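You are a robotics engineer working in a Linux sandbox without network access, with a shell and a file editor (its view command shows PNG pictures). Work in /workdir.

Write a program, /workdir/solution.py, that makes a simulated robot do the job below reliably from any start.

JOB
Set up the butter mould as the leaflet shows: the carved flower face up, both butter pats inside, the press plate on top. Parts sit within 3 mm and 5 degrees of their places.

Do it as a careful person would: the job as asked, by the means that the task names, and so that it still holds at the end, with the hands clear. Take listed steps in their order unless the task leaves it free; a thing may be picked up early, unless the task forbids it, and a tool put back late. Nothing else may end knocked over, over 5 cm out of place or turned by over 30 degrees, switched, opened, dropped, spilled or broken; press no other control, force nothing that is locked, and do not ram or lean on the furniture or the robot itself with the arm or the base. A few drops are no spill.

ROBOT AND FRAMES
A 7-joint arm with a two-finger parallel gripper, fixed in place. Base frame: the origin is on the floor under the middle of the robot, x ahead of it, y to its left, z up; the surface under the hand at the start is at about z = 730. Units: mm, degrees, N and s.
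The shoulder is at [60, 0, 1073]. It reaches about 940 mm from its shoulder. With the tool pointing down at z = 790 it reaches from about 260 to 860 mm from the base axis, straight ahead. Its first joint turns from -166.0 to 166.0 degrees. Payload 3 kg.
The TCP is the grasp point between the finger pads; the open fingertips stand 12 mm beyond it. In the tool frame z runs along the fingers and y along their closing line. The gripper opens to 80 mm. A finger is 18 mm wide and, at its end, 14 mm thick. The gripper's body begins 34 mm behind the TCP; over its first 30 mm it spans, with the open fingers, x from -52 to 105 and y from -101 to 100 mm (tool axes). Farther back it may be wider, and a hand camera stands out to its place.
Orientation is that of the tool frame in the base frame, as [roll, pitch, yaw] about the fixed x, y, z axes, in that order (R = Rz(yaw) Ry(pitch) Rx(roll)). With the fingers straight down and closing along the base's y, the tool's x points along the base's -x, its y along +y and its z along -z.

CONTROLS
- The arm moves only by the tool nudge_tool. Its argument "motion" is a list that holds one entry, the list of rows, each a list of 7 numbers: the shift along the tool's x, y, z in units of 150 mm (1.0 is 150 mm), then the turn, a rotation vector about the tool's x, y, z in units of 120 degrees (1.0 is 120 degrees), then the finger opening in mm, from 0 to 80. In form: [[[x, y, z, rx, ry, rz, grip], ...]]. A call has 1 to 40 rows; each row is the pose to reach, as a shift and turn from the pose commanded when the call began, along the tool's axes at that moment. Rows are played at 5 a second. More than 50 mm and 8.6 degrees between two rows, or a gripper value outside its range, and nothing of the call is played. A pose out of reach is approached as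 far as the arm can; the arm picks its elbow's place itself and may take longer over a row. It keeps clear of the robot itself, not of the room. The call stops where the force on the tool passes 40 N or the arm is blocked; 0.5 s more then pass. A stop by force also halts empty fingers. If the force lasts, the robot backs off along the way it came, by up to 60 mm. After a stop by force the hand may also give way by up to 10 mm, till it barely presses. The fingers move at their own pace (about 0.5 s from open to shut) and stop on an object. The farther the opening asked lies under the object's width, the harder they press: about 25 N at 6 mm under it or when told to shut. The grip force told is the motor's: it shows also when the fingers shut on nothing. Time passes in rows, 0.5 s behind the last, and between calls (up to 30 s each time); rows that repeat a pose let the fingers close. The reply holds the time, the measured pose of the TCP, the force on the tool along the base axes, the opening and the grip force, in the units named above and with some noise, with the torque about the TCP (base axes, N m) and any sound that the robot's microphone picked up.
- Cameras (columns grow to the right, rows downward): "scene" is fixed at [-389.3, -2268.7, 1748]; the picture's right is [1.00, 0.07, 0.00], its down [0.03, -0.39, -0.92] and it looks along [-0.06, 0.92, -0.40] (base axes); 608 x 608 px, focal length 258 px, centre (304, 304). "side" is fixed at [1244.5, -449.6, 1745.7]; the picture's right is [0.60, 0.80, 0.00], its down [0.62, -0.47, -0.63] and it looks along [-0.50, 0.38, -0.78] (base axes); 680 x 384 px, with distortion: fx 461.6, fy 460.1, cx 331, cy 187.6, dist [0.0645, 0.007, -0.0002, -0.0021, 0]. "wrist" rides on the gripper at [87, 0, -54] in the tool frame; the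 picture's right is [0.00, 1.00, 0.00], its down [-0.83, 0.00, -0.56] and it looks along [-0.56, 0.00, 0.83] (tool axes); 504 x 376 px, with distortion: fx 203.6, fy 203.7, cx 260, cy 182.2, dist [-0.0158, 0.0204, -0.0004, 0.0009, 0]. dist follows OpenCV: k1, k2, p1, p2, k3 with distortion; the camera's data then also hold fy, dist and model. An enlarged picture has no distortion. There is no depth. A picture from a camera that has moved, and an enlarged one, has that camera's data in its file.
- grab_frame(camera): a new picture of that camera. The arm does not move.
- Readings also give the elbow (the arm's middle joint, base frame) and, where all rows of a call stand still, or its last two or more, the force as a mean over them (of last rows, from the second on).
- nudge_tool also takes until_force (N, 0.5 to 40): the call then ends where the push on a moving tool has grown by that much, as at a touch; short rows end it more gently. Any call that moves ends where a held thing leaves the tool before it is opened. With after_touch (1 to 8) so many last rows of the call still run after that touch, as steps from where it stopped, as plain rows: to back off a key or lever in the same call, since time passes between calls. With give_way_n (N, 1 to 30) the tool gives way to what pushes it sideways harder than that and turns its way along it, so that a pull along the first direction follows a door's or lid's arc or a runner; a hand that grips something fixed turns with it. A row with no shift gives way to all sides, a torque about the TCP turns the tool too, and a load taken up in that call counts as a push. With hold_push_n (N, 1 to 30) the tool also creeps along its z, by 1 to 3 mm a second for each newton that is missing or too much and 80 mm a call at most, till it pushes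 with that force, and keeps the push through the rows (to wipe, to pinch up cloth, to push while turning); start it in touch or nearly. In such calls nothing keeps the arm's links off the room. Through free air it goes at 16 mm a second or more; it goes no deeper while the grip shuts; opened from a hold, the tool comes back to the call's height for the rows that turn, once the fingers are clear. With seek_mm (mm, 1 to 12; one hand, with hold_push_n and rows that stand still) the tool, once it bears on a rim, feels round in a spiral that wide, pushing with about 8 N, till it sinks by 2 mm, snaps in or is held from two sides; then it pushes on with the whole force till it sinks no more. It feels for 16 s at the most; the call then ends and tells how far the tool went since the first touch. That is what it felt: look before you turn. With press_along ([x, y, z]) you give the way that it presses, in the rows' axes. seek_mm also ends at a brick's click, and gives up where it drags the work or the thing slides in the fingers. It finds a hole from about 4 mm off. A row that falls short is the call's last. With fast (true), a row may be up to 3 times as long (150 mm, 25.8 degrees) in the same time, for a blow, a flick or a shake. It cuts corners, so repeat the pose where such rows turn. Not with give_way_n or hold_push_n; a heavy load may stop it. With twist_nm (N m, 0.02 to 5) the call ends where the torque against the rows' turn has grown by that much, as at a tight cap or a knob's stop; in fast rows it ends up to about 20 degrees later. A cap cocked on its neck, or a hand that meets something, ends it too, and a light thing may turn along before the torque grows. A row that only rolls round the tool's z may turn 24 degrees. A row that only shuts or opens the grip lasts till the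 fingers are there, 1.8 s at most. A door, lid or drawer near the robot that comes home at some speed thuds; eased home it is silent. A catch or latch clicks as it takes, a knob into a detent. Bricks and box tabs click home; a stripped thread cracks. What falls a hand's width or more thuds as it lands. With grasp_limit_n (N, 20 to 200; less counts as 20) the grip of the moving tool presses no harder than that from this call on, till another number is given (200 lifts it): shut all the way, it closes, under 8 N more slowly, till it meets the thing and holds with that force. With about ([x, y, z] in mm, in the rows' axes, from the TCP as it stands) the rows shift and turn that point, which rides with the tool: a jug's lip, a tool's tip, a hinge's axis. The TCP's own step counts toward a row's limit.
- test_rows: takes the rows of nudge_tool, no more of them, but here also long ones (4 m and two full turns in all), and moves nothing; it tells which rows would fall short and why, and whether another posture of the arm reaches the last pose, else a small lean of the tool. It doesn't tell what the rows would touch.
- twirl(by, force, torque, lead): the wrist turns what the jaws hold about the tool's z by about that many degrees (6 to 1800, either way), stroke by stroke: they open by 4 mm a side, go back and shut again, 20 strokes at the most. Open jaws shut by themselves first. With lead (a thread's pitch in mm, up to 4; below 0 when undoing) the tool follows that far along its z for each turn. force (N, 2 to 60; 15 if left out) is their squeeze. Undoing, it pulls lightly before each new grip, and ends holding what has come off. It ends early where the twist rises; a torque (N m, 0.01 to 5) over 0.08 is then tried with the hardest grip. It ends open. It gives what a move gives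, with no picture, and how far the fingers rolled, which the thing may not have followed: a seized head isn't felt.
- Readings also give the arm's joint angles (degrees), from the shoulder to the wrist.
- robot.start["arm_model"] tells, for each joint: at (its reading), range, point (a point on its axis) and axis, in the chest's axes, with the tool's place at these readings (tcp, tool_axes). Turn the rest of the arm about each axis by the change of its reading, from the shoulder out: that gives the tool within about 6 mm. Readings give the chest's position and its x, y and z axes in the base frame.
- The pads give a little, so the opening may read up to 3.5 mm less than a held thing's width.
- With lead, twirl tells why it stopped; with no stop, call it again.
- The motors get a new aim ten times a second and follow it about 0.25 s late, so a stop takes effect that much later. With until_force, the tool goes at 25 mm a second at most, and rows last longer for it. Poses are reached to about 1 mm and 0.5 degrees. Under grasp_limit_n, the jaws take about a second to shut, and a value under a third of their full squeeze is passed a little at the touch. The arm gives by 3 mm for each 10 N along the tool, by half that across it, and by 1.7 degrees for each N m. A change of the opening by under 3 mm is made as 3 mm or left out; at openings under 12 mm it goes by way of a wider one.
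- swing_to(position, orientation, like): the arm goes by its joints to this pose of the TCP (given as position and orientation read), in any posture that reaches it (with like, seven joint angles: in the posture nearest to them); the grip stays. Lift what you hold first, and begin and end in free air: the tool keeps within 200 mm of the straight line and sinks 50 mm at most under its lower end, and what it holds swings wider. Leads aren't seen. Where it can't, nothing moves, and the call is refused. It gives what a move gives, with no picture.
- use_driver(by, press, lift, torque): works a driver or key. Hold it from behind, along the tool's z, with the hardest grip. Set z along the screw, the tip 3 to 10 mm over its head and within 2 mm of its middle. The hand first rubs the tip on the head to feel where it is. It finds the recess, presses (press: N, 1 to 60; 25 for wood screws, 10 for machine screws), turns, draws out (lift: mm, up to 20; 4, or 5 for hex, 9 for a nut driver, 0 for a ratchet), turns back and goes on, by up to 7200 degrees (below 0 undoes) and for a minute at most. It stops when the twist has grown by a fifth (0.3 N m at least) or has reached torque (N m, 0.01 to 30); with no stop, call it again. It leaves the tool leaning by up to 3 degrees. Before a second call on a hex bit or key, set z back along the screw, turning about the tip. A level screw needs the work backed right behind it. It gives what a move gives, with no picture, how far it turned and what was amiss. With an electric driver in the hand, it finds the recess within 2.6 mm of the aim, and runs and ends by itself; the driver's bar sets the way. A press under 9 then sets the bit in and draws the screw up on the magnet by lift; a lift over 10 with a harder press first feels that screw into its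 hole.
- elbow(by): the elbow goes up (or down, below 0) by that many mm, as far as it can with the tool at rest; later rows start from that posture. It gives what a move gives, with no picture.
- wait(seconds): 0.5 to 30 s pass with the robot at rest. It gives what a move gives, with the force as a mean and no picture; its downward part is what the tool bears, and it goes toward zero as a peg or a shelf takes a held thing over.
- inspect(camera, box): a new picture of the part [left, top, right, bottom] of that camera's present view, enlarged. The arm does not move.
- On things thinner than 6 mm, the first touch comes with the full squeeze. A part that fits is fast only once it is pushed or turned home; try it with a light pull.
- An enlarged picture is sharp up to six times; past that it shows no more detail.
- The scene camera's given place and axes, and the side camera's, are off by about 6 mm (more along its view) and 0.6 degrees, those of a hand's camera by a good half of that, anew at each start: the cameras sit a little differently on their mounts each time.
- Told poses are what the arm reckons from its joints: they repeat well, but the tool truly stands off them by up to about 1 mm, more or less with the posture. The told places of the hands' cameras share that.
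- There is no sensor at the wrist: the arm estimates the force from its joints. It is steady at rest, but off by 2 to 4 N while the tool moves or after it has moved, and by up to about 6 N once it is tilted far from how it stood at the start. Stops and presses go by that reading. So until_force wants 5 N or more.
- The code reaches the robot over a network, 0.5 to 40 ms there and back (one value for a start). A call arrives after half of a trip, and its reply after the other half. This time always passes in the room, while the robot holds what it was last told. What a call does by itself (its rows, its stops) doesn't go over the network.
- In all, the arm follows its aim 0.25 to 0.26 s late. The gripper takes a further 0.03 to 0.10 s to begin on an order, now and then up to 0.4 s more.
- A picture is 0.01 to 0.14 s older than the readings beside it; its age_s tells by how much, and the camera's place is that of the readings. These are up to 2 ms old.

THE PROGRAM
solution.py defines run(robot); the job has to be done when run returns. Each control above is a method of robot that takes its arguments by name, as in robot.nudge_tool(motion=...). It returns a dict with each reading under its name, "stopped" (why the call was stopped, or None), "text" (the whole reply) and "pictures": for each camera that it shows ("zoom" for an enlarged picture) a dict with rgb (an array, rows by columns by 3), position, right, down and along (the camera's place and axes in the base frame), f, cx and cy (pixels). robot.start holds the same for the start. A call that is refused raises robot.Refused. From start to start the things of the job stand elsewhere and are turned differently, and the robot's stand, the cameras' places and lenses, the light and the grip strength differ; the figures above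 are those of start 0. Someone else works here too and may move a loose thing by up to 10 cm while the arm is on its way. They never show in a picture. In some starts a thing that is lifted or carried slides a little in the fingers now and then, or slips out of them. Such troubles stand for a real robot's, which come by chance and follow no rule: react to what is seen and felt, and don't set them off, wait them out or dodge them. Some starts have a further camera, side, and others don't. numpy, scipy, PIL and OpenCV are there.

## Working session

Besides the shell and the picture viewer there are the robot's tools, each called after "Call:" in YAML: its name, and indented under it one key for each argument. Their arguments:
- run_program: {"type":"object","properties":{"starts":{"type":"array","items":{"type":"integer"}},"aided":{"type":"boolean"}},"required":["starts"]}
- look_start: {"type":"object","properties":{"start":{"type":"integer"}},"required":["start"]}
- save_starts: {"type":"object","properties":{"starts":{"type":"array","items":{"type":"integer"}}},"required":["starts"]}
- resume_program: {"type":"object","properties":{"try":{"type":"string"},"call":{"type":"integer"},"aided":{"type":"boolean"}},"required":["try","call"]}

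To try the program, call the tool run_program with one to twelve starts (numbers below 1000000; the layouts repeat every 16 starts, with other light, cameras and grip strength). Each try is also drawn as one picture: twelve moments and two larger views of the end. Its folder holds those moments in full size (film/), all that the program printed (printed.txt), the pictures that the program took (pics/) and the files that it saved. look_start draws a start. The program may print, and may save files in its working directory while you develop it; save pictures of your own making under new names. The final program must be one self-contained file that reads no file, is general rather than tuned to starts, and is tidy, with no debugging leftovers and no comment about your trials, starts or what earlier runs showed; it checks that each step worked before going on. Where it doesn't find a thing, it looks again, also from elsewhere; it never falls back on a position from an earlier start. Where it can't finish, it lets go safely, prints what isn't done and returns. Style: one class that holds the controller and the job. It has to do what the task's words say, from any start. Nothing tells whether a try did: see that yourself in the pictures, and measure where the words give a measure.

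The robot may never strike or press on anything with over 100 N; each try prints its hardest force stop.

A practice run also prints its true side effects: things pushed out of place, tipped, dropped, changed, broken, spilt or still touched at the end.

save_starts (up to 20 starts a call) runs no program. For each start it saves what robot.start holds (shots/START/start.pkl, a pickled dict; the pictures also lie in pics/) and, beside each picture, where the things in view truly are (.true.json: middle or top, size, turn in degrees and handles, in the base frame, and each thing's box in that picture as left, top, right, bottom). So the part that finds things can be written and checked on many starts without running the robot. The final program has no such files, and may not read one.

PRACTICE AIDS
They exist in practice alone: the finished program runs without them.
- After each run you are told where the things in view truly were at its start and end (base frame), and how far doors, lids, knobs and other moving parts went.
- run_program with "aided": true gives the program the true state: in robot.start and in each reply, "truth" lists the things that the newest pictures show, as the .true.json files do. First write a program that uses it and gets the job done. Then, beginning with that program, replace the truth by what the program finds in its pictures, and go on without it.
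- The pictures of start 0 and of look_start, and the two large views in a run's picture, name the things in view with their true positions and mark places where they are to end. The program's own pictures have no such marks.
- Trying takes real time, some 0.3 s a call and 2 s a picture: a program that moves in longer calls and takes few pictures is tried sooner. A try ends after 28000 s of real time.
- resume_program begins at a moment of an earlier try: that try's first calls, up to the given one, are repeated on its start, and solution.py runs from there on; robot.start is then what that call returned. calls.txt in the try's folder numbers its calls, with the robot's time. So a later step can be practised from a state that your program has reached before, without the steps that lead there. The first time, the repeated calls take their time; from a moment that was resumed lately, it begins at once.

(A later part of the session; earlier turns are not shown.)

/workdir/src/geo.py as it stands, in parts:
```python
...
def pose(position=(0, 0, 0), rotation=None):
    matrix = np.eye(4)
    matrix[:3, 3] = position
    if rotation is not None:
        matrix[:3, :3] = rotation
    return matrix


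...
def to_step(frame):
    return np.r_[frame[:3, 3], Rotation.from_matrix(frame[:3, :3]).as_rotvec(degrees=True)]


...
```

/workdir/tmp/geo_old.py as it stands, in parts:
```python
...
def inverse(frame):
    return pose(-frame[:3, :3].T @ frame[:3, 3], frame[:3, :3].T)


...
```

Call:
run_program:
  starts: [7]

```text
start 7: the program ran to its end; ended at 294 s after 184 calls; force stops 0; side effects: wj clamp0 is still touched; picture: runs/011_start7/film.png
truly, at the start (base frame, mm): carved flower plate middle [755.0, -39.0, 747.0], turned -180.0 degrees; grooved side board middle [687.0, 395.0, 780.0], turned -90.0 degrees; dark end board middle [585.0, 458.0, 775.0], turned -90.0 degrees; red clamp middle [510.0, -123.0, 761.0], turned -120.0 degrees; butter pat middle [483.0, -38.0, 751.0], turned -139.0 degrees; grooved side board middle [743.0, 395.0, 780.0], turned -90.0 degrees; dark end board middle [585.0, 402.0, 775.0], turned -90.0 degrees; red clamp middle [578.0, -244.0, 761.0], turned -139.0 degrees; butter pat middle [615.0, -158.0, 761.0], turned -84.0 degrees; knobbed press plate middle [736.0, -222.0, 767.0], turned 171.0 degrees; butter mould sole middle [650.0, 140.0, 758.0], turned -90.0 degrees; blue work board middle [660.0, 140.0, 743.0], turned -90.0 degrees
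truly, at the end (base frame, mm): carved flower plate middle [651.0, 140.0, 777.0], turned -90.0 degrees; grooved side board middle [689.0, 141.0, 798.0], turned 90.0 degrees; dark end board middle [651.0, 81.0, 803.0], turned -90.0 degrees; red clamp middle [651.0, 225.0, 866.0], turned -91.0 degrees; butter pat middle [483.0, -38.0, 751.0], turned -139.0 degrees; grooved side board middle [616.0, 141.0, 798.0], turned -90.0 degrees; dark end board middle [651.0, 200.0, 803.0], turned -90.0 degrees; red clamp middle [578.0, -244.0, 761.0], turned -139.0 degrees; butter pat middle [615.0, -158.0, 761.0], turned -84.0 degrees; knobbed press plate middle [736.0, -222.0, 767.0], turned 171.0 degrees; butter mould sole middle [650.0, 140.0, 758.0], turned -90.0 degrees; blue work board middle [660.0, 140.0, 743.0], turned -90.0 degrees; butter mould leaflet middle [937.0, 135.0, 863.0], turned -90.0 degrees; folded t-shirt middle [795.0, 17.0, 580.0], turned -91.0 degrees
FAILED RuntimeError('a side board is out of place')
seated 5 views 50 time 294 cpu 39
```

```bash
cd /workdir && awk '/> install end/{f=1} f' runs/011_start7/log.txt | grep -v "plan" | cut -c1-175 | head -150
```

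```text
> install end t=187
> pick t=187
    play 10  [-318.02  -66.44  137.95] err [ 0.28  0.54  0.32  0.17  0.   -0.36] gap=79.9 g=0.1 F=[0.9, 1.6, -0.6] roll=41 str=610 J=[43, 39, -2, 91, 2, 50, 40] 
    play 2 T [-317.52  -66.29  123.15] err [ 0.19  0.04  0.    0.07  0.   -0.26] gap=79.9 g=0.1 F=[0.6, 1.2, 1.0] roll=41 str=609 J=[43, 40, -2, 91, 2, 49, 40] 
      fit#83 end v [34] [-317.39  -65.66    1.61    0.3    -0.01   -0.02] d [ 0.23  0.   -0.54  0.09 -0.12 -0.4 ] s=0.95 n=90
      fit#84 end v [34] [-317.42  -65.81    1.7     0.21    0.02   -0.01] d [-0.   -0.1  -0.02  0.   -0.01  0.01] s=0.95 n=90
    play 3  [-317.64  -66.38   91.95] err [ 0.24  0.25  0.75 -0.01  0.   -0.16] gap=33.5 g=0.1 F=[0.2, 1.9, 1.3] roll=41 str=610 J=[43, 43, -2, 91, 2, 46, 40] 
    play 7 T [-317.56  -66.06   59.25] err [ 0.28  0.4   0.2  -0.03  0.   -0.31] gap=33.5 g=0.0 F=[1.0, 1.6, 0.9] roll=41 str=613 J=[43, 47, -2, 90, 2, 43, 40] 
    play 1 T [-317.36  -65.75   56.15] err [ 0.02  0.36 -0.25 -0.04  0.01  0.03] gap=33.5 g=0.1 F=[0.5, 1.9, 1.1] roll=42 str=613 J=[43, 47, -2, 90, 2, 43, 40] 
    play 4  [-317.36  -65.75   56.15] err [ 0.02  0.36 -0.25 -0.04  0.01  0.03] gap=9.9 g=21.6 F=[0.5, 1.5, 1.3] roll=42 str=613 J=[43, 47, -2, 90, 2, 43, 40] 
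    play 5  [-317.45  -66.01   73.75] err [ 0.22  0.46  0.15 -0.04  0.01  0.03] gap=9.9 g=21.6 F=[1.1, 1.7, -1.4] roll=42 str=611 J=[43, 45, -2, 91, 2, 44, 40] 
< pick gap=9.9
> insert 0 t=203
    play 20  [ 59.44  -0.69 169.28] err [ 0.11  0.34  0.72 -0.03 -0.2   0.1 ] gap=9.9 g=21.4 F=[0.9, 1.5, -0.4] roll=8 str=509 J=[17, 20, -9, 117, 5, 43, 5] 
> see_work end 0 t=208
      fit#85 end v [35] [ 59.09  -0.84 115.35  -0.66  -0.16  -0.61] d [-0.31 -0.34  0.08 -0.87 -0.19 -0.26] s=0.97 n=90
      fit#86 end v [35] [ 59.09  -0.84 115.32  -0.78  -0.16  -0.6 ] d [-0.32 -0.34  0.04 -0.98 -0.19 -0.25] s=0.96 n=90
      fit#87 sole v [35] [ 0.27 -0.22 -0.03  0.03  0.03 -0.02] d [ 0.27 -0.22 -0.03  0.03  0.03 -0.02] s=0.94 n=119
      fit#88 side v [35] [   0.4    34.25   20.15    0.19    0.18 -179.82] d [ 0.21 -0.08  0.02  0.01 -0.06 -0.03] s=0.96 n=220
      fit#89 side v [35] [  0.39 -34.71  20.33   0.01  -0.49  -0.16] d [-0.26  0.21 -0.3   0.1  -0.07 -0.17] s=0.95 n=193
< see_work seat [59.48 -0.3  30.   -0.    0.   -0.42] grip [ 0.5  -0.47 53.92  0.83 -0.53 90.26]
    play 3 T [ 60.59  -0.53 156.34] err [-0.36 -0.27  0.31  0.15 -0.01 -0.23] gap=9.9 g=21.6 F=[0.2, 2.0, 0.6] roll=8 str=506 J=[16, 21, -9, 118, 5, 41, 4] 
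> see_work end 0 t=209
      fit#90 end v [36] [ 60.65  -0.38 102.15  -0.36  -0.35  -0.14] d [ 0.38 -0.14 -0.26 -0.17 -0.16 -0.04] s=0.98 n=90
      fit#91 end v [36] [ 60.62  -0.62 102.53  -2.41  -0.32  -0.12] d [ 0.35 -0.38  0.12 -2.22 -0.14 -0.02] s=0.98 n=90
      fit#92 sole v [36] [ 0.15  0.31 -0.02  0.02  0.01 -0.01] d [ 0.15  0.31 -0.02  0.02  0.01 -0.01] s=0.94 n=120
      fit#93 side v [36] [   0.4    34.09   20.18    0.19    0.2  -179.78] d [-0.    0.16  0.04 -0.01 -0.    0.04] s=0.95 n=219
      fit#94 side v [36] [  0.28 -34.82  20.23   0.01  -0.55  -0.17] d [-0.1  -0.11 -0.09 -0.   -0.05 -0.01] s=0.95 n=178
< see_work seat [59.4  -0.42 30.    0.    0.   -0.57] grip [ 0.27 -0.49 54.18  1.09 -0.54 90.3 ]
    play 1 T [ 59.12  -1.86 152.86] err [ 0.42  0.26  0.61  0.   -0.12 -0.18] gap=9.9 g=21.4 F=[0.6, 2.0, -0.6] roll=8 str=503 J=[16, 22, -9, 118, 6, 39, 4] 
    play 1 T [ 60.12  -0.86 151.77] err [ 0.17 -0.19  0.52 -0.14 -0.24 -0.13] gap=9.9 g=21.4 F=[0.4, 2.4, -0.7] roll=8 str=504 J=[16, 22, -9, 118, 6, 39, 4] 
    play 2 T [ 59.72  -0.85 146.17] err [-0.06 -0.25  0.54 -0.29 -0.35 -0.08] gap=9.9 g=21.3 F=[0.4, 2.3, -1.0] roll=8 str=504 J=[16, 22, -9, 118, 6, 39, 4] 
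    play 13 T [59.42  0.32 84.27] err [-1.32  0.01 -2.04  0.06 -0.46 -0.03] gap=9.9 g=21.7 F=[0.1, 1.9, 0.2] roll=8 str=506 J=[17, 30, -9, 118, 8, 32, 3] stopped in row 14: th
< insert held at [59.49  0.92 30.09  0.11 -0.35 -0.63]
> let_go 22 t=216
    play 4  [59.42  0.32 84.27] err [ 0.  0.  0.  0.  0. -0.] gap=22.0 g=0.1 F=[0.0, 1.9, 0.1] roll=8 str=506 J=[17, 30, -9, 118, 8, 32, 3] 
    play 6  [ 59.52  -0.57 116.17] err [ 0.8  -0.11 -0.04  0.    0.   -0.  ] gap=22.0 g=0.1 F=[0.7, 1.1, 0.1] roll=8 str=504 J=[17, 26, -10, 118, 7, 35, 4] 
    play 3  [ 59.72  -0.69 161.47] err [ 0.79 -0.31 -0.34  0.    0.1  -0.  ] gap=79.9 g=0.1 F=[0.8, 0.5, -0.2] roll=8 str=505 J=[18, 21, -10, 118, 5, 41, 5] 
    play 7  [ 54.5    6.03 226.19] err [ 0.18  0.27 -0.34  0.2  -0.1  -0.06] gap=79.9 g=0.1 F=[0.1, 1.4, -0.5] roll=-35 str=524 J=[12, 16, -4, 114, 1, 50, -36] 
      fit#95 sole v [38] [ 0.06  0.01  0.05  0.    0.02 -0.03] d [ 0.06  0.01  0.05  0.    0.02 -0.03] s=0.96 n=122
      fit#96 end v [37, 38] [58.83  0.27 31.37 -0.32  0.09 -0.41] d [-0.56 -0.67  1.4  -0.43  0.46  0.19] s=0.96 n=118
> misfit 0 t=223
< misfit [1.57 0.53]
< install ok
> install end t=223
> pick t=223
    play 10  [-262.97  -67.15  138.93] err [ 0.82  0.88  0.16  0.06  0.23 -0.23] gap=79.9 g=0.0 F=[0.4, 1.9, -0.2] roll=37 str=575 J=[39, 33, -1, 101, 1, 46, 37] 
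    play 2 T [-262.46  -66.91  123.33] err [ 0.62  0.38 -0.17  0.06  0.13 -0.13] gap=79.9 g=0.0 F=[0.0, 1.4, 1.0] roll=38 str=574 J=[39, 34, -1, 101, 1, 45, 37] 
      fit#97 end v [39] [-262.06  -66.13    1.6     0.26    0.13    0.31] d [-0.07 -0.1  -0.51  0.18  0.2   0.23] s=0.98 n=90
      fit#98 end v [39] [-261.93  -66.18    1.51    0.16   -0.      0.18] d [ 0.04  0.01  0.    0.01  0.02 -0.12] s=0.97 n=90
    play 3  [-262.15  -66.72   92.73] err [ 0.3   0.21 -0.22  0.12  0.21  0.08] gap=34.0 g=0.1 F=[-0.6, 2.0, 1.5] roll=38 str=575 J=[40, 38, -3, 101, 3, 42, 36] 
    play 7 T [-261.63  -66.53   58.63] err [ 0.49 -0.09 -0.34  0.25 -0.09  0.06] gap=34.0 g=0.1 F=[0.2, 2.0, 1.0] roll=38 str=577 J=[40, 41, -3, 101, 2, 38, 36] 
    play 1 T [-262.03  -66.23   55.23] err [ 0.39  0.   -0.06 -0.03 -0.08  0.04] gap=34.0 g=0.1 F=[-0.6, 2.6, -0.3] roll=37 str=577 J=[40, 42, -2, 100, 3, 38, 36] 
    play 4  [-262.03  -66.33   55.23] err [ 0.49  0.   -0.06 -0.03 -0.08  0.04] gap=9.9 g=19.4 F=[-0.6, 2.1, -0.4] roll=37 str=577 J=[40, 42, -2, 100, 3, 38, 36] 
    play 5  [-262.34  -66.27   73.43] err [ 0.39  0.31 -0.26 -0.03 -0.08  0.04] gap=9.9 g=19.5 F=[0.5, 2.5, -0.4] roll=37 str=576 J=[40, 40, -2, 101, 3, 40, 36] 
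< pick gap=9.9
> insert 1 t=236
    play 13  [-59.11  -1.71 170.89] err [ 1.   -0.53 -0.89  0.02 -0.05  0.12] gap=9.9 g=19.5 F=[0.2, 2.0, 0.1] roll=20 str=536 J=[25, 24, -7, 111, 4, 46, 17] 
> see_work end 1 t=240
      fit#99 end v [40] [-59.44  -1.17 116.96  -0.67  -0.11  -0.83] d [-0.36  0.49  0.07 -0.72 -0.09 -0.14] s=0.99 n=90
      fit#100 end v [40] [-59.35   0.76 116.25  -0.29  -0.18  -0.81] d [-0.29  2.42 -0.64 -0.34 -0.16 -0.11] s=0.98 n=90
      fit#101 sole v [40] [-0.3  -0.34 -0.01  0.01  0.01  0.11] d [-0.3  -0.34 -0.01  0.01  0.01  0.11] s=0.91 n=129
      fit#102 side v [40] [  -0.05   33.99   20.25    0.06    0.16 -179.85] d [ 0.46  0.1   0.07  0.02 -0.08 -0.07] s=0.93 n=184
      fit#103 side v [40] [ -0.35 -34.67  20.06   0.08  -0.37  -0.17] d [-0.64  0.15 -0.17  0.08  0.17 -0.  ] s=0.90 n=195
< see_work seat [-59.98  -0.45  30.     0.     0.    -0.63] grip [ 0.45 -1.17 53.92  0.64 -0.49 90.13]
    play 3 T [-60.33  -1.28 155.49] err [ 0.49  0.22 -0.45  0.15 -0.17 -0.07] gap=9.9 g=18.9 F=[1.0, 1.9, 0.2] roll=19 str=533 J=[25, 25, -6, 112, 4, 43, 17] 
> see_work end 1 t=241
      fit#104 end v [41] [-60.76   0.35 101.56   0.01  -0.17  -0.41] d [-0.11  0.35 -0.01 -0.11 -0.04  0.03] s=0.98 n=90
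      fit#105 end v [41] [-60.77   1.95 101.57  -2.91  -0.16  -0.35] d [-0.13  1.95 -0.   -3.03 -0.04  0.1 ] s=0.96 n=90
      fit#106 sole v [41] [ 0.06 -0.1  -0.13  0.01 -0.   -0.07] d [ 0.06 -0.1  -0.13  0.01 -0.   -0.07] s=0.92 n=128
      fit#107 side v [41] [  -0.24   34.09   20.32   -0.03    0.11 -179.79] d [ 0.19 -0.1   0.07  0.03 -0.06  0.06] s=0.94 n=181
      fit#108 side v [41] [ -0.51 -34.4   20.06   0.09  -0.27  -0.08] d [-0.15  0.27  0.01  0.01  0.1   0.09] s=0.89 n=188
< see_work seat [-60.04  -0.33  30.     0.     0.    -0.55] grip [ 0.6  -1.62 53.93  0.76 -0.54 90.1 ]
    play 1 T [-59.28  -2.31 152.92] err [ 0.7  -0.   -0.44  0.02 -0.17  0.02] gap=9.9 g=19.4 F=[0.5, 1.7, 0.5] roll=19 str=531 J=[25, 25, -6, 112, 4, 42, 17] 
    play 1 T [-59.18  -2.41 151.41] err [ 1.01 -0.32 -0.43 -0.12 -0.17  0.1 ] gap=9.9 g=19.5 F=[0.4, 1.4, 0.8] roll=19 str=531 J=[25, 25, -6, 112, 4, 42, 17] 
    play 2 T [-59.08  -1.4  145.92] err [ 0.32 -0.73 -0.42 -0.15 -0.17  0.19] gap=9.9 g=19.3 F=[0.8, 1.0, -0.1] roll=19 str=532 J=[25, 26, -6, 112, 4, 42, 17] 
    play 13 T [-59.44  -1.56  83.62] err [-0.09 -0.75 -2.6  -0.08 -0.07  0.08] gap=9.9 g=19.3 F=[0.5, 0.3, 2.1] roll=19 str=533 J=[24, 33, -5, 112, 5, 35, 16] stopped in row 1
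< insert held at [-59.97  -0.03  29.68  -0.1   -0.07  -0.44]
> let_go 22 t=248
    play 4  [-59.44  -1.56  83.62] err [ 0.  0. -0. -0. -0. -0.] gap=22.0 g=0.1 F=[0.4, 1.4, 1.4] roll=19 str=533 J=[24, 33, -5, 112, 5, 35, 16] 
    play 6  [-59.76  -1.73 115.82] err [ 0.1  0.3 -0.   0.   0.  -0. ] gap=22.0 g=0.1 F=[0.5, 1.5, -0.3] roll=19 str=532 J=[24, 29, -6, 112, 4, 38, 16] 
    play 3  [-59.28  -1.83 160.82] err [ 0.1  -0.2  -0.01  0.    0.   -0.  ] gap=79.9 g=0.1 F=[0.3, 1.6, -1.1] roll=19 str=532 J=[24, 25, -6, 112, 3, 43, 17] 
    play 8  [-65.54   4.71 225.53] err [ 0.12  0.43  0.31  0.1  -0.2   0.02] gap=79.9 g=0.1 F=[1.0, 1.6, 0.9] roll=-30 str=550 J=[17, 20, 2, 107, -1, 52, -30] 
      fit#109 sole v [43] [ 0.21  0.13  0.04 -0.01 -0.    0.05] d [ 0.21  0.13  0.04 -0.01 -0.    0.05] s=0.98 n=87
      fit#110 end v [42, 43] [-59.64  -0.54  30.94   0.92  -0.48  -0.53] d [ 0.54 -0.41  0.98  1.01 -0.41 -0.05] s=0.97 n=93
> misfit 1 t=256
< misfit [1.48 1.17]
< install ok
> install clamp t=256
> pick t=256
    play 12  [ 262.4  -141.36  139.41] err [-0.25 -0.42  0.36  0.01  0.03 -0.07] gap=79.9 g=0.0 F=[0.5, 1.9, 0.2] roll=16 str=359 J=[4, 5, -19, 148, -2, 22, 18] 
    play 4 T [ 262.42 -141.08  108.41] err [-0.47 -0.33 -0.19  0.1   0.03 -0.17] gap=79.9 g=0.0 F=[0.8, 1.1, 0.8] roll=16 str=360 J=[3, 10, -17, 148, 2, 17, 15] 
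      fit#111 clamp v [44] [ 265.5  -137.22   -4.09   -2.77   -7.11  150.16] d [-0.27 -0.09 -0.21  0.18 -0.34  0.3 ] s=0.98 n=81
    play 3  [ 261.94 -141.11   77.71] err [ 0.16  0.26  0.06 -0.06  0.15  0.13] gap=39.9 g=0.0 F=[1.3, 1.5, 0.5] roll=16 str=364 J=[0, 16, -13, 147, 6, 13, 11] 
    play 6 T [ 262.45 -140.54   49.11] err [-0.36  0.68  0.16  0.05 -0.1  -0.03] gap=39.9 g=0.0 F=[-0.6, 1.8, 0.4] roll=15 str=369 J=[-2, 21, -11, 146, 9, 8, 10] 
    play 1 T [ 262.45 -142.03   46.71] err [ 0.36  0.37 -0.45 -0.24 -0.05 -0.19] gap=39.9 g=0.0 F=[0.0, 1.8, 0.4] roll=15 str=368 J=[-3, 21, -9, 146, 9, 8, 8] 
    play 4  [ 263.35 -141.73   46.51] err [-0.33 -0.26 -0.18 -0.34 -0.05 -0.19] gap=15.4 g=18.1 F=[0.1, 1.8, 0.6] roll=15 str=369 J=[-3, 21, -9, 146, 9, 8, 8] 
    play 5  [ 263.04 -142.07   64.11] err [ 0.12 -0.35  0.18 -0.24 -0.05 -0.19] gap=15.4 g=18.3 F=[0.3, 1.2, -0.2] roll=15 str=365 J=[-2, 18, -11, 147, 8, 11, 10] 
< pick gap=15.4
> insert 1 t=272
    play 20  [-62.98  -9.57 166.26] err [ 0.24  0.1  -0.28  0.04 -0.15 -0.18] gap=15.4 g=17.3 F=[0.4, 1.6, 0.1] roll=22 str=528 J=[22, 23, -3, 113, 1, 44, 21] 
    play 1  [-84.89  -1.02 166.27] err [ 0.53  0.32 -0.28  0.23 -0.04  0.14] gap=15.4 g=18.2 F=[0.9, 1.0, 0.0] roll=22 str=545 J=[23, 26, -2, 109, 1, 46, 21] 
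    play 1 T [-84.89  -0.9  158.67] err [ 0.43  0.32 -0.17  0.23 -0.04  0.14] gap=15.4 g=18.2 F=[0.3, 0.8, 0.6] roll=22 str=545 J=[23, 26, -2, 109, 1, 45, 21] 
> see_work clamp 1 t=279
      fit#112 clamp v [45] [-85.3   -0.19 107.08   0.06  -0.1  179.07] d [ 0.63 -0.66 -1.09 -0.02 -0.27 -0.24] s=0.97 n=88
      fit#113 clamp v [45] [-85.37   0.92 105.78   0.4   -2.52 179.17] d [ 0.71 -1.78 -2.38 -1.57 -0.5  -0.13] s=0.99 n=90
      fit#114 sole v [45] [-0.19 -0.17  0.02  0.    0.01 -0.03] d [-0.19 -0.17  0.02  0.    0.01 -0.03] s=0.92 n=123
      fit#115 side v [45] [  -0.22   33.98   20.17   -0.13    0.14 -179.74] d [-0.02  0.1  -0.15 -0.02 -0.06  0.04] s=0.97 n=146
      fit#116 side v [45] [ -0.82 -34.46  20.04   0.1   -0.17  -0.1 ] d [-0.31 -0.07 -0.02  0.01  0.11 -0.02] s=0.95 n=135
< see_work seat [-84.58  -0.48  60.     0.     0.    -0.78] grip [ -0.39   0.64  51.59  -0.19   0.23 -89.76]
    play 3 T [-83.92  -0.83 145.63] err [ 0.05  0.02 -0.21  0.21  0.   -0.25] gap=15.4 g=18.6 F=[1.6, 1.7, 0.3] roll=21 str=544 J=[23, 28, -2, 109, 1, 44, 20] 
> see_work clamp 1 t=280
      fit#117 clamp v [46] [-84.31   0.43  93.45   0.34  -0.56 179.59] d [-0.01 -0.66 -0.58 -0.4  -0.19 -0.02] s=0.99 n=88
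      fit#118 clamp v [46] [-84.38   1.16  92.45   0.61  -2.65 179.66] d [ 0.06 -1.39 -1.58 -1.73 -0.37  0.07] s=0.99 n=89
      fit#119 sole v [46] [ 0.1   0.08  0.03 -0.    0.01  0.01] d [ 0.1   0.08  0.03 -0.    0.01  0.01] s=0.97 n=109
      fit#120 side v [46] [   0.12   33.92   20.02   -0.18    0.16 -179.62] d [-0.34  0.07 -0.15 -0.01 -0.03  0.12] s=0.95 n=120
      fit#121 side v [46] [ -0.9  -34.67  20.11   0.14  -0.12  -0.09] d [-0.08 -0.21  0.08  0.04  0.05  0.01] s=0.94 n=118
< see_work seat [-84.4   -0.74  60.     0.     0.    -1.12] grip [ -0.2    0.94  52.18  -0.03   0.69 -89.74]
    play 1 T [-84.04  -1.59 142.79] err [-0.12 -0.18  0.18 -0.    0.15 -0.05] gap=15.4 g=18.1 F=[0.6, 1.0, 0.0] roll=22 str=545 J=[23, 28, -2, 109, 2, 44, 21] 
    play 1 T [-83.93  -1.99 141.59] err [ 0.12 -0.48  0.27 -0.21  0.29  0.16] gap=15.4 g=17.9 F=[0.8, 1.0, 0.4] roll=22 str=545 J=[23, 28, -2, 109, 2, 44, 21] 
    play 2 T [-84.63  -2.18 136.59] err [ 0.56 -0.09 -0.14  0.08 -0.07 -0.14] gap=15.4 g=18.1 F=[1.1, 0.6, -0.1] roll=22 str=543 J=[23, 28, -2, 109, 1, 43, 21] 
    play 6 T [-84.92  -1.05 123.19] err [  0.06   0.54 -13.66   0.27  -0.43  -0.43] gap=15.4 g=18.1 F=[0.2, 1.5, -0.3] roll=22 str=544 J=[23, 30, -2, 109, 1, 42, 21] stopped i
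    play 6  [-84.84  -1.81 150.39] err [ 0.7  -0.11 -0.21 -0.1   0.4   0.4 ] gap=15.4 g=17.9 F=[-0.3, 1.7, -0.4] roll=22 str=545 J=[23, 27, -2, 108, 1, 45, 22] 
> see_work clamp 1 t=287
      fit#122 clamp v [47] [-85.04  -1.03  97.73   0.09   0.   178.74] d [ 0.09  0.11 -0.48 -0.04 -0.15 -0.04] s=0.99 n=88
      fit#123 clamp v [47] [-85.04  -0.94  97.66   0.1   -0.06 178.74] d [ 0.09  0.03 -0.54 -0.08 -0.15 -0.04] s=0.99 n=88
      fit#124 sole v [47] [-0.06 -0.07  0.26 -0.   -0.01  0.03] d [-0.06 -0.07  0.26 -0.   -0.01  0.03] s=0.96 n=105
      fit#125 side v [47] [   0.08   34.28   19.97   -0.18    0.19 -179.57] d [ 0.04 -0.36 -0.05 -0.02 -0.    0.05] s=0.96 n=138
      fit#126 side v [47] [ -0.88 -34.49  20.23   0.16  -0.07  -0.13] d [ 0.02  0.18  0.11  0.03  0.05 -0.04] s=0.94 n=130
< see_work seat [-84.37  -0.51  60.     0.     0.    -1.02] grip [ -0.16   0.79  52.66  -0.12   0.84 -89.7 ]
    play 1 T [-83.96  -1.8  146.95] err [ 1.11 -0.41 -0.49 -0.17  0.4   0.17] gap=15.4 g=18.2 F=[0.6, 1.5, 0.6] roll=22 str=545 J=[23, 28, -2, 109, 1, 45, 21] 
> see_work clamp 1 t=288
      fit#127 clamp v [48] [-84.06  -0.76  93.86   0.2    0.   179.23] d [-0.1  -0.25 -0.43  0.   -0.06  0.03] s=0.98 n=86
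      fit#128 clamp v [48] [-84.06  -0.68  93.79   0.2   -0.04 179.23] d [-0.1  -0.34 -0.49 -0.03 -0.06  0.03] s=0.98 n=86
      fit#129 sole v [48] [-0.07  0.09 -0.16  0.01  0.02 -0.03] d [-0.07  0.09 -0.16  0.01  0.02 -0.03] s=0.96 n=110
      fit#130 side v [48] [   0.02   34.38   19.81   -0.21    0.23 -179.49] d [ 0.06 -0.11 -0.16 -0.03 -0.02  0.07] s=0.98 n=133
      fit#131 side v [48] [ -0.96 -34.46  20.25   0.19  -0.03  -0.1 ] d [-0.08  0.03  0.02  0.03  0.04  0.04] s=0.95 n=126
< see_work seat [-84.4   -0.56  60.     0.     0.    -1.02] grip [ -0.     1.04  53.09  -0.17   0.88 -89.73]
    play 1 T [-83.73  -1.21 143.69] err [ 0.64 -1.12 -0.08 -0.27  0.51 -0.12] gap=15.4 g=18.6 F=[0.4, 2.6, 0.5] roll=21 str=546 J=[23, 28, -2, 108, 1, 44, 21] 
    play 1 T [-85.23  -1.01 141.99] err [-0.01 -0.32  0.5  -0.08  0.22  0.3 ] gap=15.4 g=18.4 F=[0.8, 1.1, -0.1] roll=22 str=546 J=[23, 28, -2, 109, 1, 44, 22] 
    play 2 T [-84.82  -2.5  137.39] err [0.83 0.04 0.2  0.01 0.43 0.21] gap=15.4 g=18.1 F=[1.4, 2.2, 0.4] roll=22 str=545 J=[23, 29, -2, 108, 1, 44, 21] 
    play 6 T [-84.41  -1.78 128.39] err [  1.01  -0.17 -17.6   -0.1    0.04   0.13] gap=15.5 g=18.2 F=[-0.6, 1.0, 1.3] roll=22 str=543 J=[23, 29, -2, 109, 1, 42, 21] stopped i
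    play 5  [-84.43  -1.93 150.99] err [ 0.1 -0.   0.1 -0.   0.5 -0. ] gap=15.5 g=18.6 F=[0.9, 1.5, 0.4] roll=22 str=546 J=[23, 27, -2, 108, 1, 45, 21] 
> see_work clamp 1 t=294
      fit#132 clamp v [49] [-84.96   3.38  99.23   0.    -5.87 179.24] d [ 0.51 -4.35  1.34 -3.86  0.08  0.27] s=0.93 n=90
      fit#133 clamp v [49] [-84.94   6.05  97.86   0.18 -13.56 178.94] d [ 0.54 -7.03 -0.03 -8.78 -0.07  0.4 ] s=0.93 n=80
      fit#134 sole v [49] [-0.19 -3.13  0.07  0.03  0.01 -0.03] d [-0.19 -3.13  0.07  0.03  0.01 -0.03] s=0.89 n=121
      fit#135 side v [49] [  -0.45   36.37   20.     -0.38    0.16 -179.46] d [ 0.45 -1.99  0.18  0.04 -0.11  0.03] s=0.66 n=144
! see_work: RuntimeError('a side board is out of place')
! insert: RuntimeError('a side board is out of place')
```

```bash
cd /workdir && python3 tmp/rec.py 011_start7 2 o119 o124 o129 v49 && cp tmp/a.png tmp/b.png; python3 - <<'EOF'
import cv2
a=cv2.imread('/workdir/tmp/a.png'); cv2.imwrite('/workdir/tmp/a.png',cv2.resize(a,None,fx=1.4,fy=1.4,interpolation=cv2.INTER_CUBIC))
EOF
grep -n "stopped" runs/011_start7/log.txt | tail -3 | cut -c170-600; tail -12 runs/011_start7/calls.txt | cut -c1-200
```

```text
d in row 14: the force on the tool changed by as much as was asked; the commanded pose now lies on the row's line, as far along as the tool got
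 stopped in row 5: the force on the tool changed by as much as was asked; the commanded pose now lies on the row's line, as far along as the tool got
 stopped in row 5: the force on the tool changed by as much as was asked; the commanded pose now lies on the row's line, as far along as the tool got
173 283.4 s nudge_tool
174 285.0 s nudge_tool
175 286.9 s nudge_tool
176 286.9 s inspect
177 287.9 s nudge_tool
178 287.9 s inspect
179 288.9 s nudge_tool
180 290.1 s nudge_tool
181 291.2 s nudge_tool
182 292.7 s nudge_tool
183 294.4 s nudge_tool
184 294.4 s inspect
```

View /workdir/tmp/a.png

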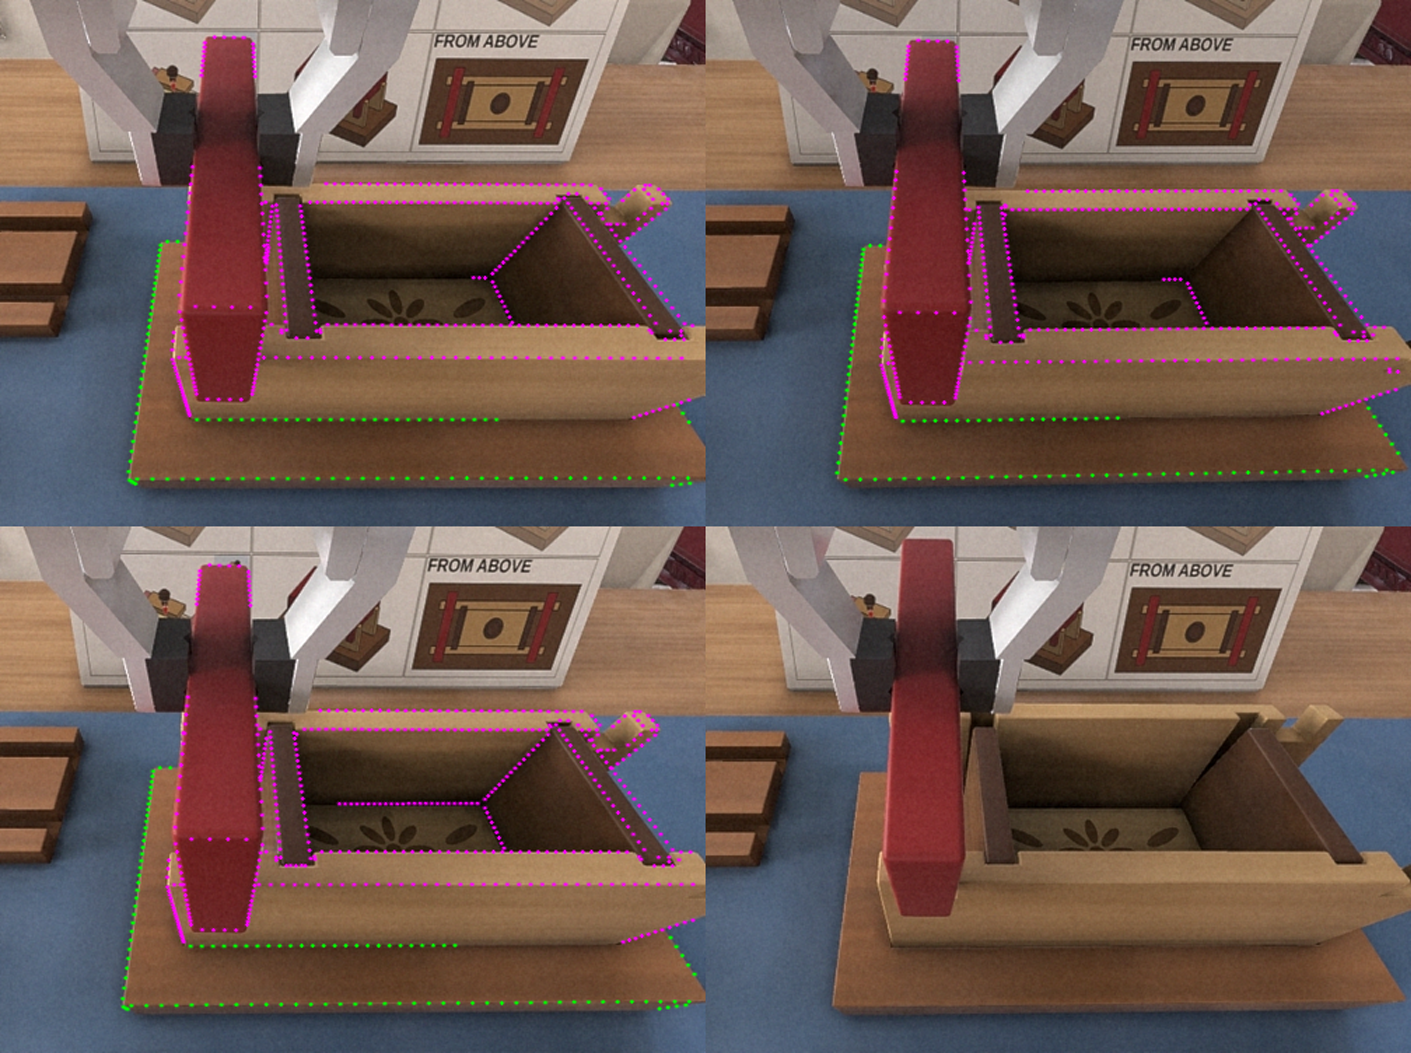

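View /workdir/runs/011_start7/film.png

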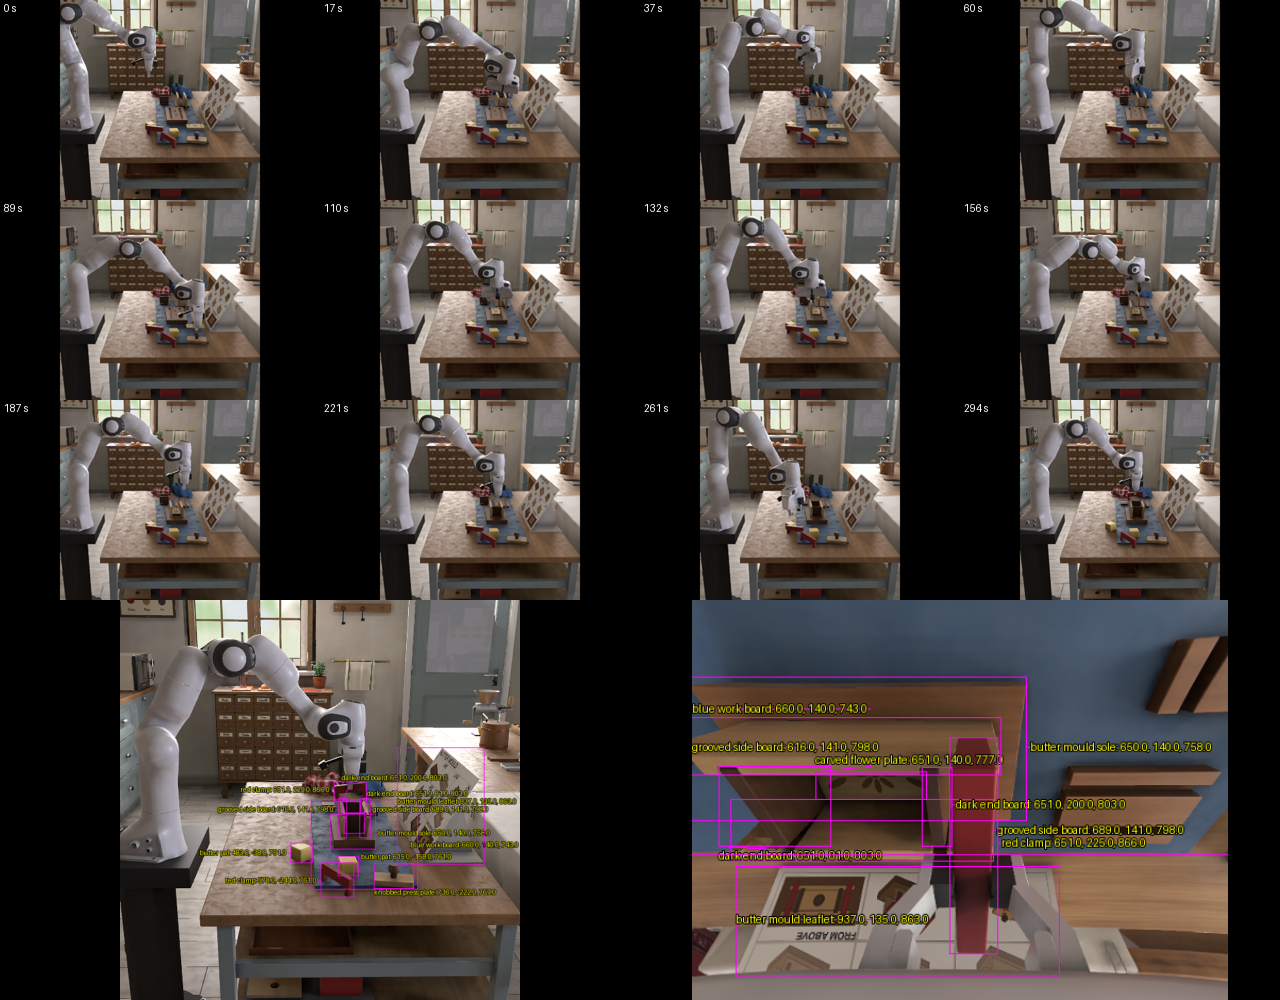

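```bash
cd /workdir && cat src/geo.py > solution.py && cat >> solution.py <<'EOF'
np.set_printoptions(precision=2, suppress=True, linewidth=220)
def run(robot):
    f=open('log.txt','w')
    rd=lambda r: pose(r["position"], Rotation.from_euler("xyz", r["orientation"], degrees=True).as_matrix())
    S=Record(cum=np.zeros(3),T0=rd(robot.start),grip=8.0)
    def go(d,rep=1,tag='',n=1,**k):
        rows=[[*(np.array(d)*(i+1)/n/150).tolist(),0,0,0,S.grip] for i in range(n)]
        r=robot.nudge_tool(motion=[rows+rows[-1:]*rep],**k); S.cum=S.cum+d
        print(tag,d,'err',to_step(inverse(S.T0)@rd(r))-np.r_[S.cum,0,0,0],r['finger_gap'],r['grasp_force'],r['contact_force'],round(r['time'],1),r['stopped'] or '',file=f)
        return r
    go((0,0,-60),n=6,tag='up')
    for i in range(3): go((0,0,0),tag='still')
    for i in range(8): go((0,0,2),tag='down2')
    for i in range(8): go((0,0,2),tag='down2 T',until_force=7)
    go((0,0,-32),n=4,tag='up')
    for i in range(6): go((0,0,5),tag='down5 rep0',rep=0)
    go((0,0,-30),n=4,tag='up')
    for i in range(6): go((0,0,5),tag='down5 rep6',rep=6)
    for i in range(8): go((0.25,0,0),tag='x')
    for i in range(8): go((-0.25,0,0),tag='-x')
    for i in range(8): go((0,0.25,0),tag='y')
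    for i in range(8): go((0,-0.25,0),tag='-y')
    S.grip=0.0
    go((0,0,0),rep=5,tag='shut')
    for g in (40,70,150,200): go((0,0,0),rep=6,tag=f'limit{g}',grasp_limit_n=g)
EOF
```

```text
(no output)
```

Call:
resume_program:
  try: "runs/011_start7"
  call: 175

```text
start 7: the program ran to its end; ended at 363 s after 71 calls; force stops 0; side effects: wj clamp0 is still touched; picture: runs/012_start7/film.png
truly, at the start (base frame, mm): carved flower plate middle [755.0, -39.0, 747.0], turned -180.0 degrees; grooved side board middle [687.0, 395.0, 780.0], turned -90.0 degrees; dark end board middle [585.0, 458.0, 775.0], turned -90.0 degrees; red clamp middle [510.0, -123.0, 761.0], turned -120.0 degrees; butter pat middle [483.0, -38.0, 751.0], turned -139.0 degrees; grooved side board middle [743.0, 395.0, 780.0], turned -90.0 degrees; dark end board middle [585.0, 402.0, 775.0], turned -90.0 degrees; red clamp middle [578.0, -244.0, 761.0], turned -139.0 degrees; butter pat middle [615.0, -158.0, 761.0], turned -84.0 degrees; knobbed press plate middle [736.0, -222.0, 767.0], turned 171.0 degrees; butter mould sole middle [650.0, 140.0, 758.0], turned -90.0 degrees; blue work board middle [660.0, 140.0, 743.0], turned -90.0 degrees
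truly, at the end (base frame, mm): carved flower plate middle [650.0, 140.0, 777.0], turned -90.0 degrees; grooved side board middle [684.0, 141.0, 798.0], turned 90.0 degrees; dark end board middle [649.0, 81.0, 803.0], turned -90.0 degrees; red clamp middle [649.0, 225.0, 894.0], turned -91.0 degrees; butter pat middle [483.0, -38.0, 751.0], turned -139.0 degrees; grooved side board middle [615.0, 141.0, 798.0], turned -90.0 degrees; dark end board middle [649.0, 200.0, 803.0], turned -90.0 degrees; red clamp middle [578.0, -244.0, 761.0], turned -139.0 degrees; butter pat middle [615.0, -158.0, 761.0], turned -84.0 degrees; knobbed press plate middle [736.0, -222.0, 767.0], turned 171.0 degrees; butter mould sole middle [650.0, 140.0, 758.0], turned -90.0 degrees; blue work board middle [660.0, 140.0, 743.0], turned -90.0 degrees; butter mould leaflet middle [937.0, 135.0, 863.0], turned -90.0 degrees; folded t-shirt middle [795.0, 17.0, 580.0], turned -91.0 degrees
```

```bash
cd /workdir && cat runs/012_start7/log.txt | cut -c1-170
```

```text
up (0, 0, -60) err [-0.48 -0.5   0.39 -0.    0.    0.1 ] 15.4 18.1 [0.1, 2.3, -1.2] 288.8 
still (0, 0, 0) err [-0.38 -0.6   0.7  -0.    0.1   0.1 ] 15.4 18.1 [0.1, 2.2, -1.1] 289.7 
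still (0, 0, 0) err [-0.38 -0.6   0.7  -0.    0.    0.1 ] 15.4 17.7 [0.1, 2.3, -1.1] 290.6 
still (0, 0, 0) err [-0.38 -0.6   0.7  -0.    0.    0.1 ] 15.4 18.6 [0.1, 2.2, -1.1] 291.5 
down2 (0, 0, 2) err [-0.3  -0.69  0.2  -0.    0.1   0.1 ] 15.4 18.8 [0.2, 2.1, -0.3] 292.4 
down2 (0, 0, 2) err [-0.31 -0.37  0.29 -0.    0.1   0.1 ] 15.4 18.4 [0.2, 1.4, -0.4] 293.3 
down2 (0, 0, 2) err [-0.34 -0.45  0.5  -0.    0.1   0.1 ] 15.4 18.0 [0.8, 2.0, 0.6] 294.2 
down2 (0, 0, 2) err [-0.36 -0.54 -0.1  -0.    0.1   0.1 ] 15.4 18.2 [-0.1, 1.6, 0.5] 295.1 
down2 (0, 0, 2) err [-0.38 -0.42  0.1  -0.    0.1   0.1 ] 15.4 18.4 [-0.2, 1.4, 0.0] 296.1 
down2 (0, 0, 2) err [-0.5  -0.3   0.09 -0.    0.1   0.1 ] 15.4 18.0 [0.8, 1.1, -0.2] 297.0 
down2 (0, 0, 2) err [-0.22 -0.38  0.5  -0.    0.1   0.1 ] 15.4 17.8 [0.7, 1.5, -0.1] 297.9 
down2 (0, 0, 2) err [-0.54 -0.37 -0.21 -0.    0.    0.1 ] 15.4 18.1 [0.7, 1.1, 0.1] 298.8 
down2 T (0, 0, 2) err [-0.36 -0.45 -0.1  -0.    0.1   0.1 ] 15.4 17.7 [1.1, 1.0, 0.9] 299.7 
down2 T (0, 0, 2) err [-0.49 -0.63  0.1  -0.    0.1   0.1 ] 15.4 18.1 [0.5, 0.9, 0.5] 300.6 
down2 T (0, 0, 2) err [-0.51 -0.31  0.69 -0.    0.1   0.1 ] 15.4 17.6 [0.9, 0.8, 1.2] 301.5 
down2 T (0, 0, 2) err [-0.42 -0.3  -0.11 -0.    0.1   0.1 ] 15.4 18.4 [1.0, 0.6, 1.2] 302.4 
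down2 T (0, 0, 2) err [-0.44 -0.28 -0.21 -0.    0.    0.1 ] 15.4 18.1 [0.4, 0.5, 0.8] 303.3 
down2 T (0, 0, 2) err [-0.46 -0.16 -0.01 -0.    0.    0.1 ] 15.4 18.5 [0.4, 1.0, 0.8] 304.2 
down2 T (0, 0, 2) err [-0.59 -0.24  0.29 -0.    0.    0.1 ] 15.4 18.0 [0.5, 1.6, -0.2] 305.1 
down2 T (0, 0, 2) err [-0.51 -0.22  0.59 -0.    0.1   0.1 ] 15.4 18.0 [0.2, 2.1, 0.0] 306.0 
up (0, 0, -32) err [ 0.32 -0.82  0.2  -0.    0.    0.1 ] 15.4 18.4 [1.4, 1.1, -0.9] 307.6 
down5 rep0 (0, 0, 5) err [ 0.07 -0.57  0.6  -0.    0.1   0.1 ] 15.4 18.8 [0.7, 1.7, 0.2] 308.2 
down5 rep0 (0, 0, 5) err [-0.18 -0.42 -0.1  -0.    0.1   0.1 ] 15.4 17.9 [0.7, 2.5, 0.8] 309.0 
down5 rep0 (0, 0, 5) err [-0.03 -0.48  0.3  -0.    0.    0.1 ] 15.4 18.1 [0.1, 1.9, 1.2] 309.7 
down5 rep0 (0, 0, 5) err [-0.39 -0.53  0.3  -0.    0.1   0.1 ] 15.4 18.0 [1.0, 1.6, 1.2] 310.4 
down5 rep0 (0, 0, 5) err [-0.43 -0.29 -0.11 -0.    0.    0.1 ] 15.4 18.3 [0.6, 2.4, 0.8] 311.1 
down5 rep0 (0, 0, 5) err [-0.39 -0.35  0.3  -0.    0.    0.1 ] 15.4 18.2 [0.8, 1.3, 0.6] 311.8 
up (0, 0, -30) err [-0.07 -0.41 -0.2  -0.   -0.   -0.  ] 15.4 18.0 [0.6, 1.6, -1.0] 313.3 
down5 rep6 (0, 0, 5) err [ 0.07 -0.47  0.3  -0.    0.1   0.1 ] 15.4 18.1 [-0.4, 1.9, 0.8] 315.2 
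down5 rep6 (0, 0, 5) err [-0.08 -0.52  0.3  -0.    0.    0.1 ] 15.4 18.6 [-0.5, 1.5, 0.3] 317.1 
down5 rep6 (0, 0, 5) err [-0.23 -0.48  0.4  -0.    0.1   0.1 ] 15.4 18.4 [-0.1, 2.1, 0.9] 319.0 
down5 rep6 (0, 0, 5) err [-0.58 -0.33  0.29 -0.    0.1   0.1 ] 15.4 18.7 [0.3, 1.8, 1.3] 320.9 
down5 rep6 (0, 0, 5) err [-0.54 -0.48  0.4  -0.    0.1   0.1 ] 15.4 18.1 [0.4, 2.9, 0.8] 322.8 
down5 rep6 (0, 0, 5) err [-0.69 -0.14  0.29 -0.    0.    0.1 ] 15.4 18.0 [0.3, 2.5, 0.8] 324.7 
x (0.25, 0, 0) err [-1.04 -0.14  0.29 -0.    0.    0.1 ] 15.4 17.9 [0.4, 2.6, 0.9] 325.6 
x (0.25, 0, 0) err [-0.09 -0.26  0.2  -0.    0.    0.1 ] 15.4 18.1 [0.2, 2.2, 0.5] 326.6 
x (0.25, 0, 0) err [-0.34 -0.26  0.3  -0.    0.1   0.1 ] 15.4 18.4 [0.2, 2.2, 0.6] 327.5 
x (0.25, 0, 0) err [-0.59 -0.26  0.3  -0.    0.    0.1 ] 15.4 17.8 [0.2, 2.2, 0.6] 328.4 
x (0.25, 0, 0) err [-0.84 -0.26  0.3  -0.    0.    0.1 ] 15.4 17.8 [0.2, 2.1, 0.6] 329.3 
x (0.25, 0, 0) err [-1.09 -0.26  0.3  -0.    0.    0.1 ] 15.4 18.2 [0.2, 2.2, 0.5] 330.2 
x (0.25, 0, 0) err [-0.34 -0.18  0.31 -0.    0.    0.1 ] 15.4 18.1 [0.6, 2.4, -0.1] 331.1 
x (0.25, 0, 0) err [-0.59 -0.28  0.41 -0.    0.    0.1 ] 15.4 18.0 [0.6, 2.4, -0.1] 332.0 
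-x (-0.25, 0, 0) err [-0.34 -0.28  0.41 -0.    0.    0.1 ] 15.4 17.9 [0.5, 2.4, -0.1] 332.9 
-x (-0.25, 0, 0) err [-0.09 -0.28  0.41 -0.    0.    0.1 ] 15.4 18.2 [0.7, 2.3, 0.0] 333.8 
-x (-0.25, 0, 0) err [ 0.16 -0.28  0.41 -0.    0.    0.1 ] 15.4 18.1 [0.6, 2.4, 0.0] 334.7 
-x (-0.25, 0, 0) err [-0.69 -0.26  0.6  -0.    0.1   0.1 ] 15.4 18.5 [0.5, 2.4, 0.3] 335.6 
-x (-0.25, 0, 0) err [-0.44 -0.16  0.5  -0.    0.    0.1 ] 15.4 18.0 [0.4, 2.4, 0.3] 336.5 
-x (-0.25, 0, 0) err [-0.19 -0.16  0.5  -0.    0.    0.1 ] 15.4 18.4 [0.4, 2.3, 0.3] 337.4 
-x (-0.25, 0, 0) err [ 0.06 -0.16  0.5  -0.    0.    0.1 ] 15.4 17.8 [0.4, 2.4, 0.3] 338.3 
-x (-0.25, 0, 0) err [ 0.31 -0.16  0.5  -0.    0.    0.1 ] 15.4 18.6 [0.4, 2.3, 0.2] 339.2 
y (0, 0.25, 0) err [ 0.31 -0.41  0.5  -0.    0.    0.1 ] 15.4 18.0 [0.5, 2.3, 0.3] 340.2 
y (0, 0.25, 0) err [ 0.31 -0.66  0.5  -0.    0.    0.1 ] 15.4 18.3 [0.5, 2.4, 0.3] 341.1 
y (0, 0.25, 0) err [ 0.31 -0.91  0.5  -0.    0.    0.1 ] 15.4 18.0 [0.4, 2.4, 0.3] 342.0 
y (0, 0.25, 0) err [-0.47 -0.35  0.09 -0.    0.1   0.1 ] 15.4 17.7 [1.1, 2.0, -0.3] 342.9 
y (0, 0.25, 0) err [-0.57 -0.49 -0.02 -0.    0.    0.1 ] 15.4 18.0 [1.2, 2.0, -0.5] 343.8 
y (0, 0.25, 0) err [-0.57 -0.74 -0.02 -0.    0.    0.1 ] 15.4 18.0 [1.2, 2.0, -0.4] 344.7 
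y (0, 0.25, 0) err [-0.57 -0.99 -0.02 -0.    0.    0.1 ] 15.4 17.5 [1.2, 2.0, -0.5] 345.6 
y (0, 0.25, 0) err [-0.26 -0.55  0.18 -0.    0.1   0.1 ] 15.4 17.8 [1.3, 1.7, -0.5] 346.5 
-y (0, -0.25, 0) err [-0.25 -0.3   0.08 -0.    0.    0.1 ] 15.4 18.6 [1.3, 1.7, -0.4] 347.4 
-y (0, -0.25, 0) err [-0.28 -1.05  0.29 -0.    0.    0.1 ] 15.4 18.2 [1.6, 2.0, -0.2] 348.3 
-y (0, -0.25, 0) err [-0.27 -0.7   0.39 -0.    0.    0.1 ] 15.4 18.2 [1.6, 2.0, -0.1] 349.2 
-y (0, -0.25, 0) err [-0.27 -0.45  0.39 -0.    0.    0.1 ] 15.4 18.1 [1.6, 2.1, -0.1] 350.1 
-y (0, -0.25, 0) err [-0.27 -0.2   0.39 -0.    0.    0.1 ] 15.4 17.8 [1.6, 2.0, -0.2] 351.1 
-y (0, -0.25, 0) err [-0.27  0.05  0.39 -0.    0.    0.1 ] 15.4 18.5 [1.7, 2.0, -0.2] 352.0 
-y (0, -0.25, 0) err [-0.27  0.3   0.39 -0.    0.    0.1 ] 15.4 17.8 [1.5, 2.0, -0.1] 352.9 
-y (0, -0.25, 0) err [-0.4  -0.64  0.5  -0.    0.    0.1 ] 15.4 18.0 [0.8, 2.0, 0.1] 353.8 
shut (0, 0, 0) err [-0.4  -0.54  0.6  -0.    0.    0.1 ] 15.4 18.5 [0.9, 2.1, 0.1] 355.5 
limit40 (0, 0, 0) err [-0.4  -0.54  0.6  -0.    0.    0.1 ] 15.4 18.1 [0.8, 1.9, 0.0] 357.4 
limit70 (0, 0, 0) err [-0.4  -0.54  0.6  -0.    0.    0.1 ] 15.4 18.3 [0.7, 1.9, 0.1] 359.3 
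limit150 (0, 0, 0) err [-0.4  -0.54  0.6  -0.    0.    0.1 ] 15.4 17.7 [0.7, 1.9, 0.1] 361.2 
limit200 (0, 0, 0) err [-0.4  -0.54  0.6  -0.    0.    0.1 ] 15.4 18.7 [0.8, 2.0, 0.1] 363.1 
```

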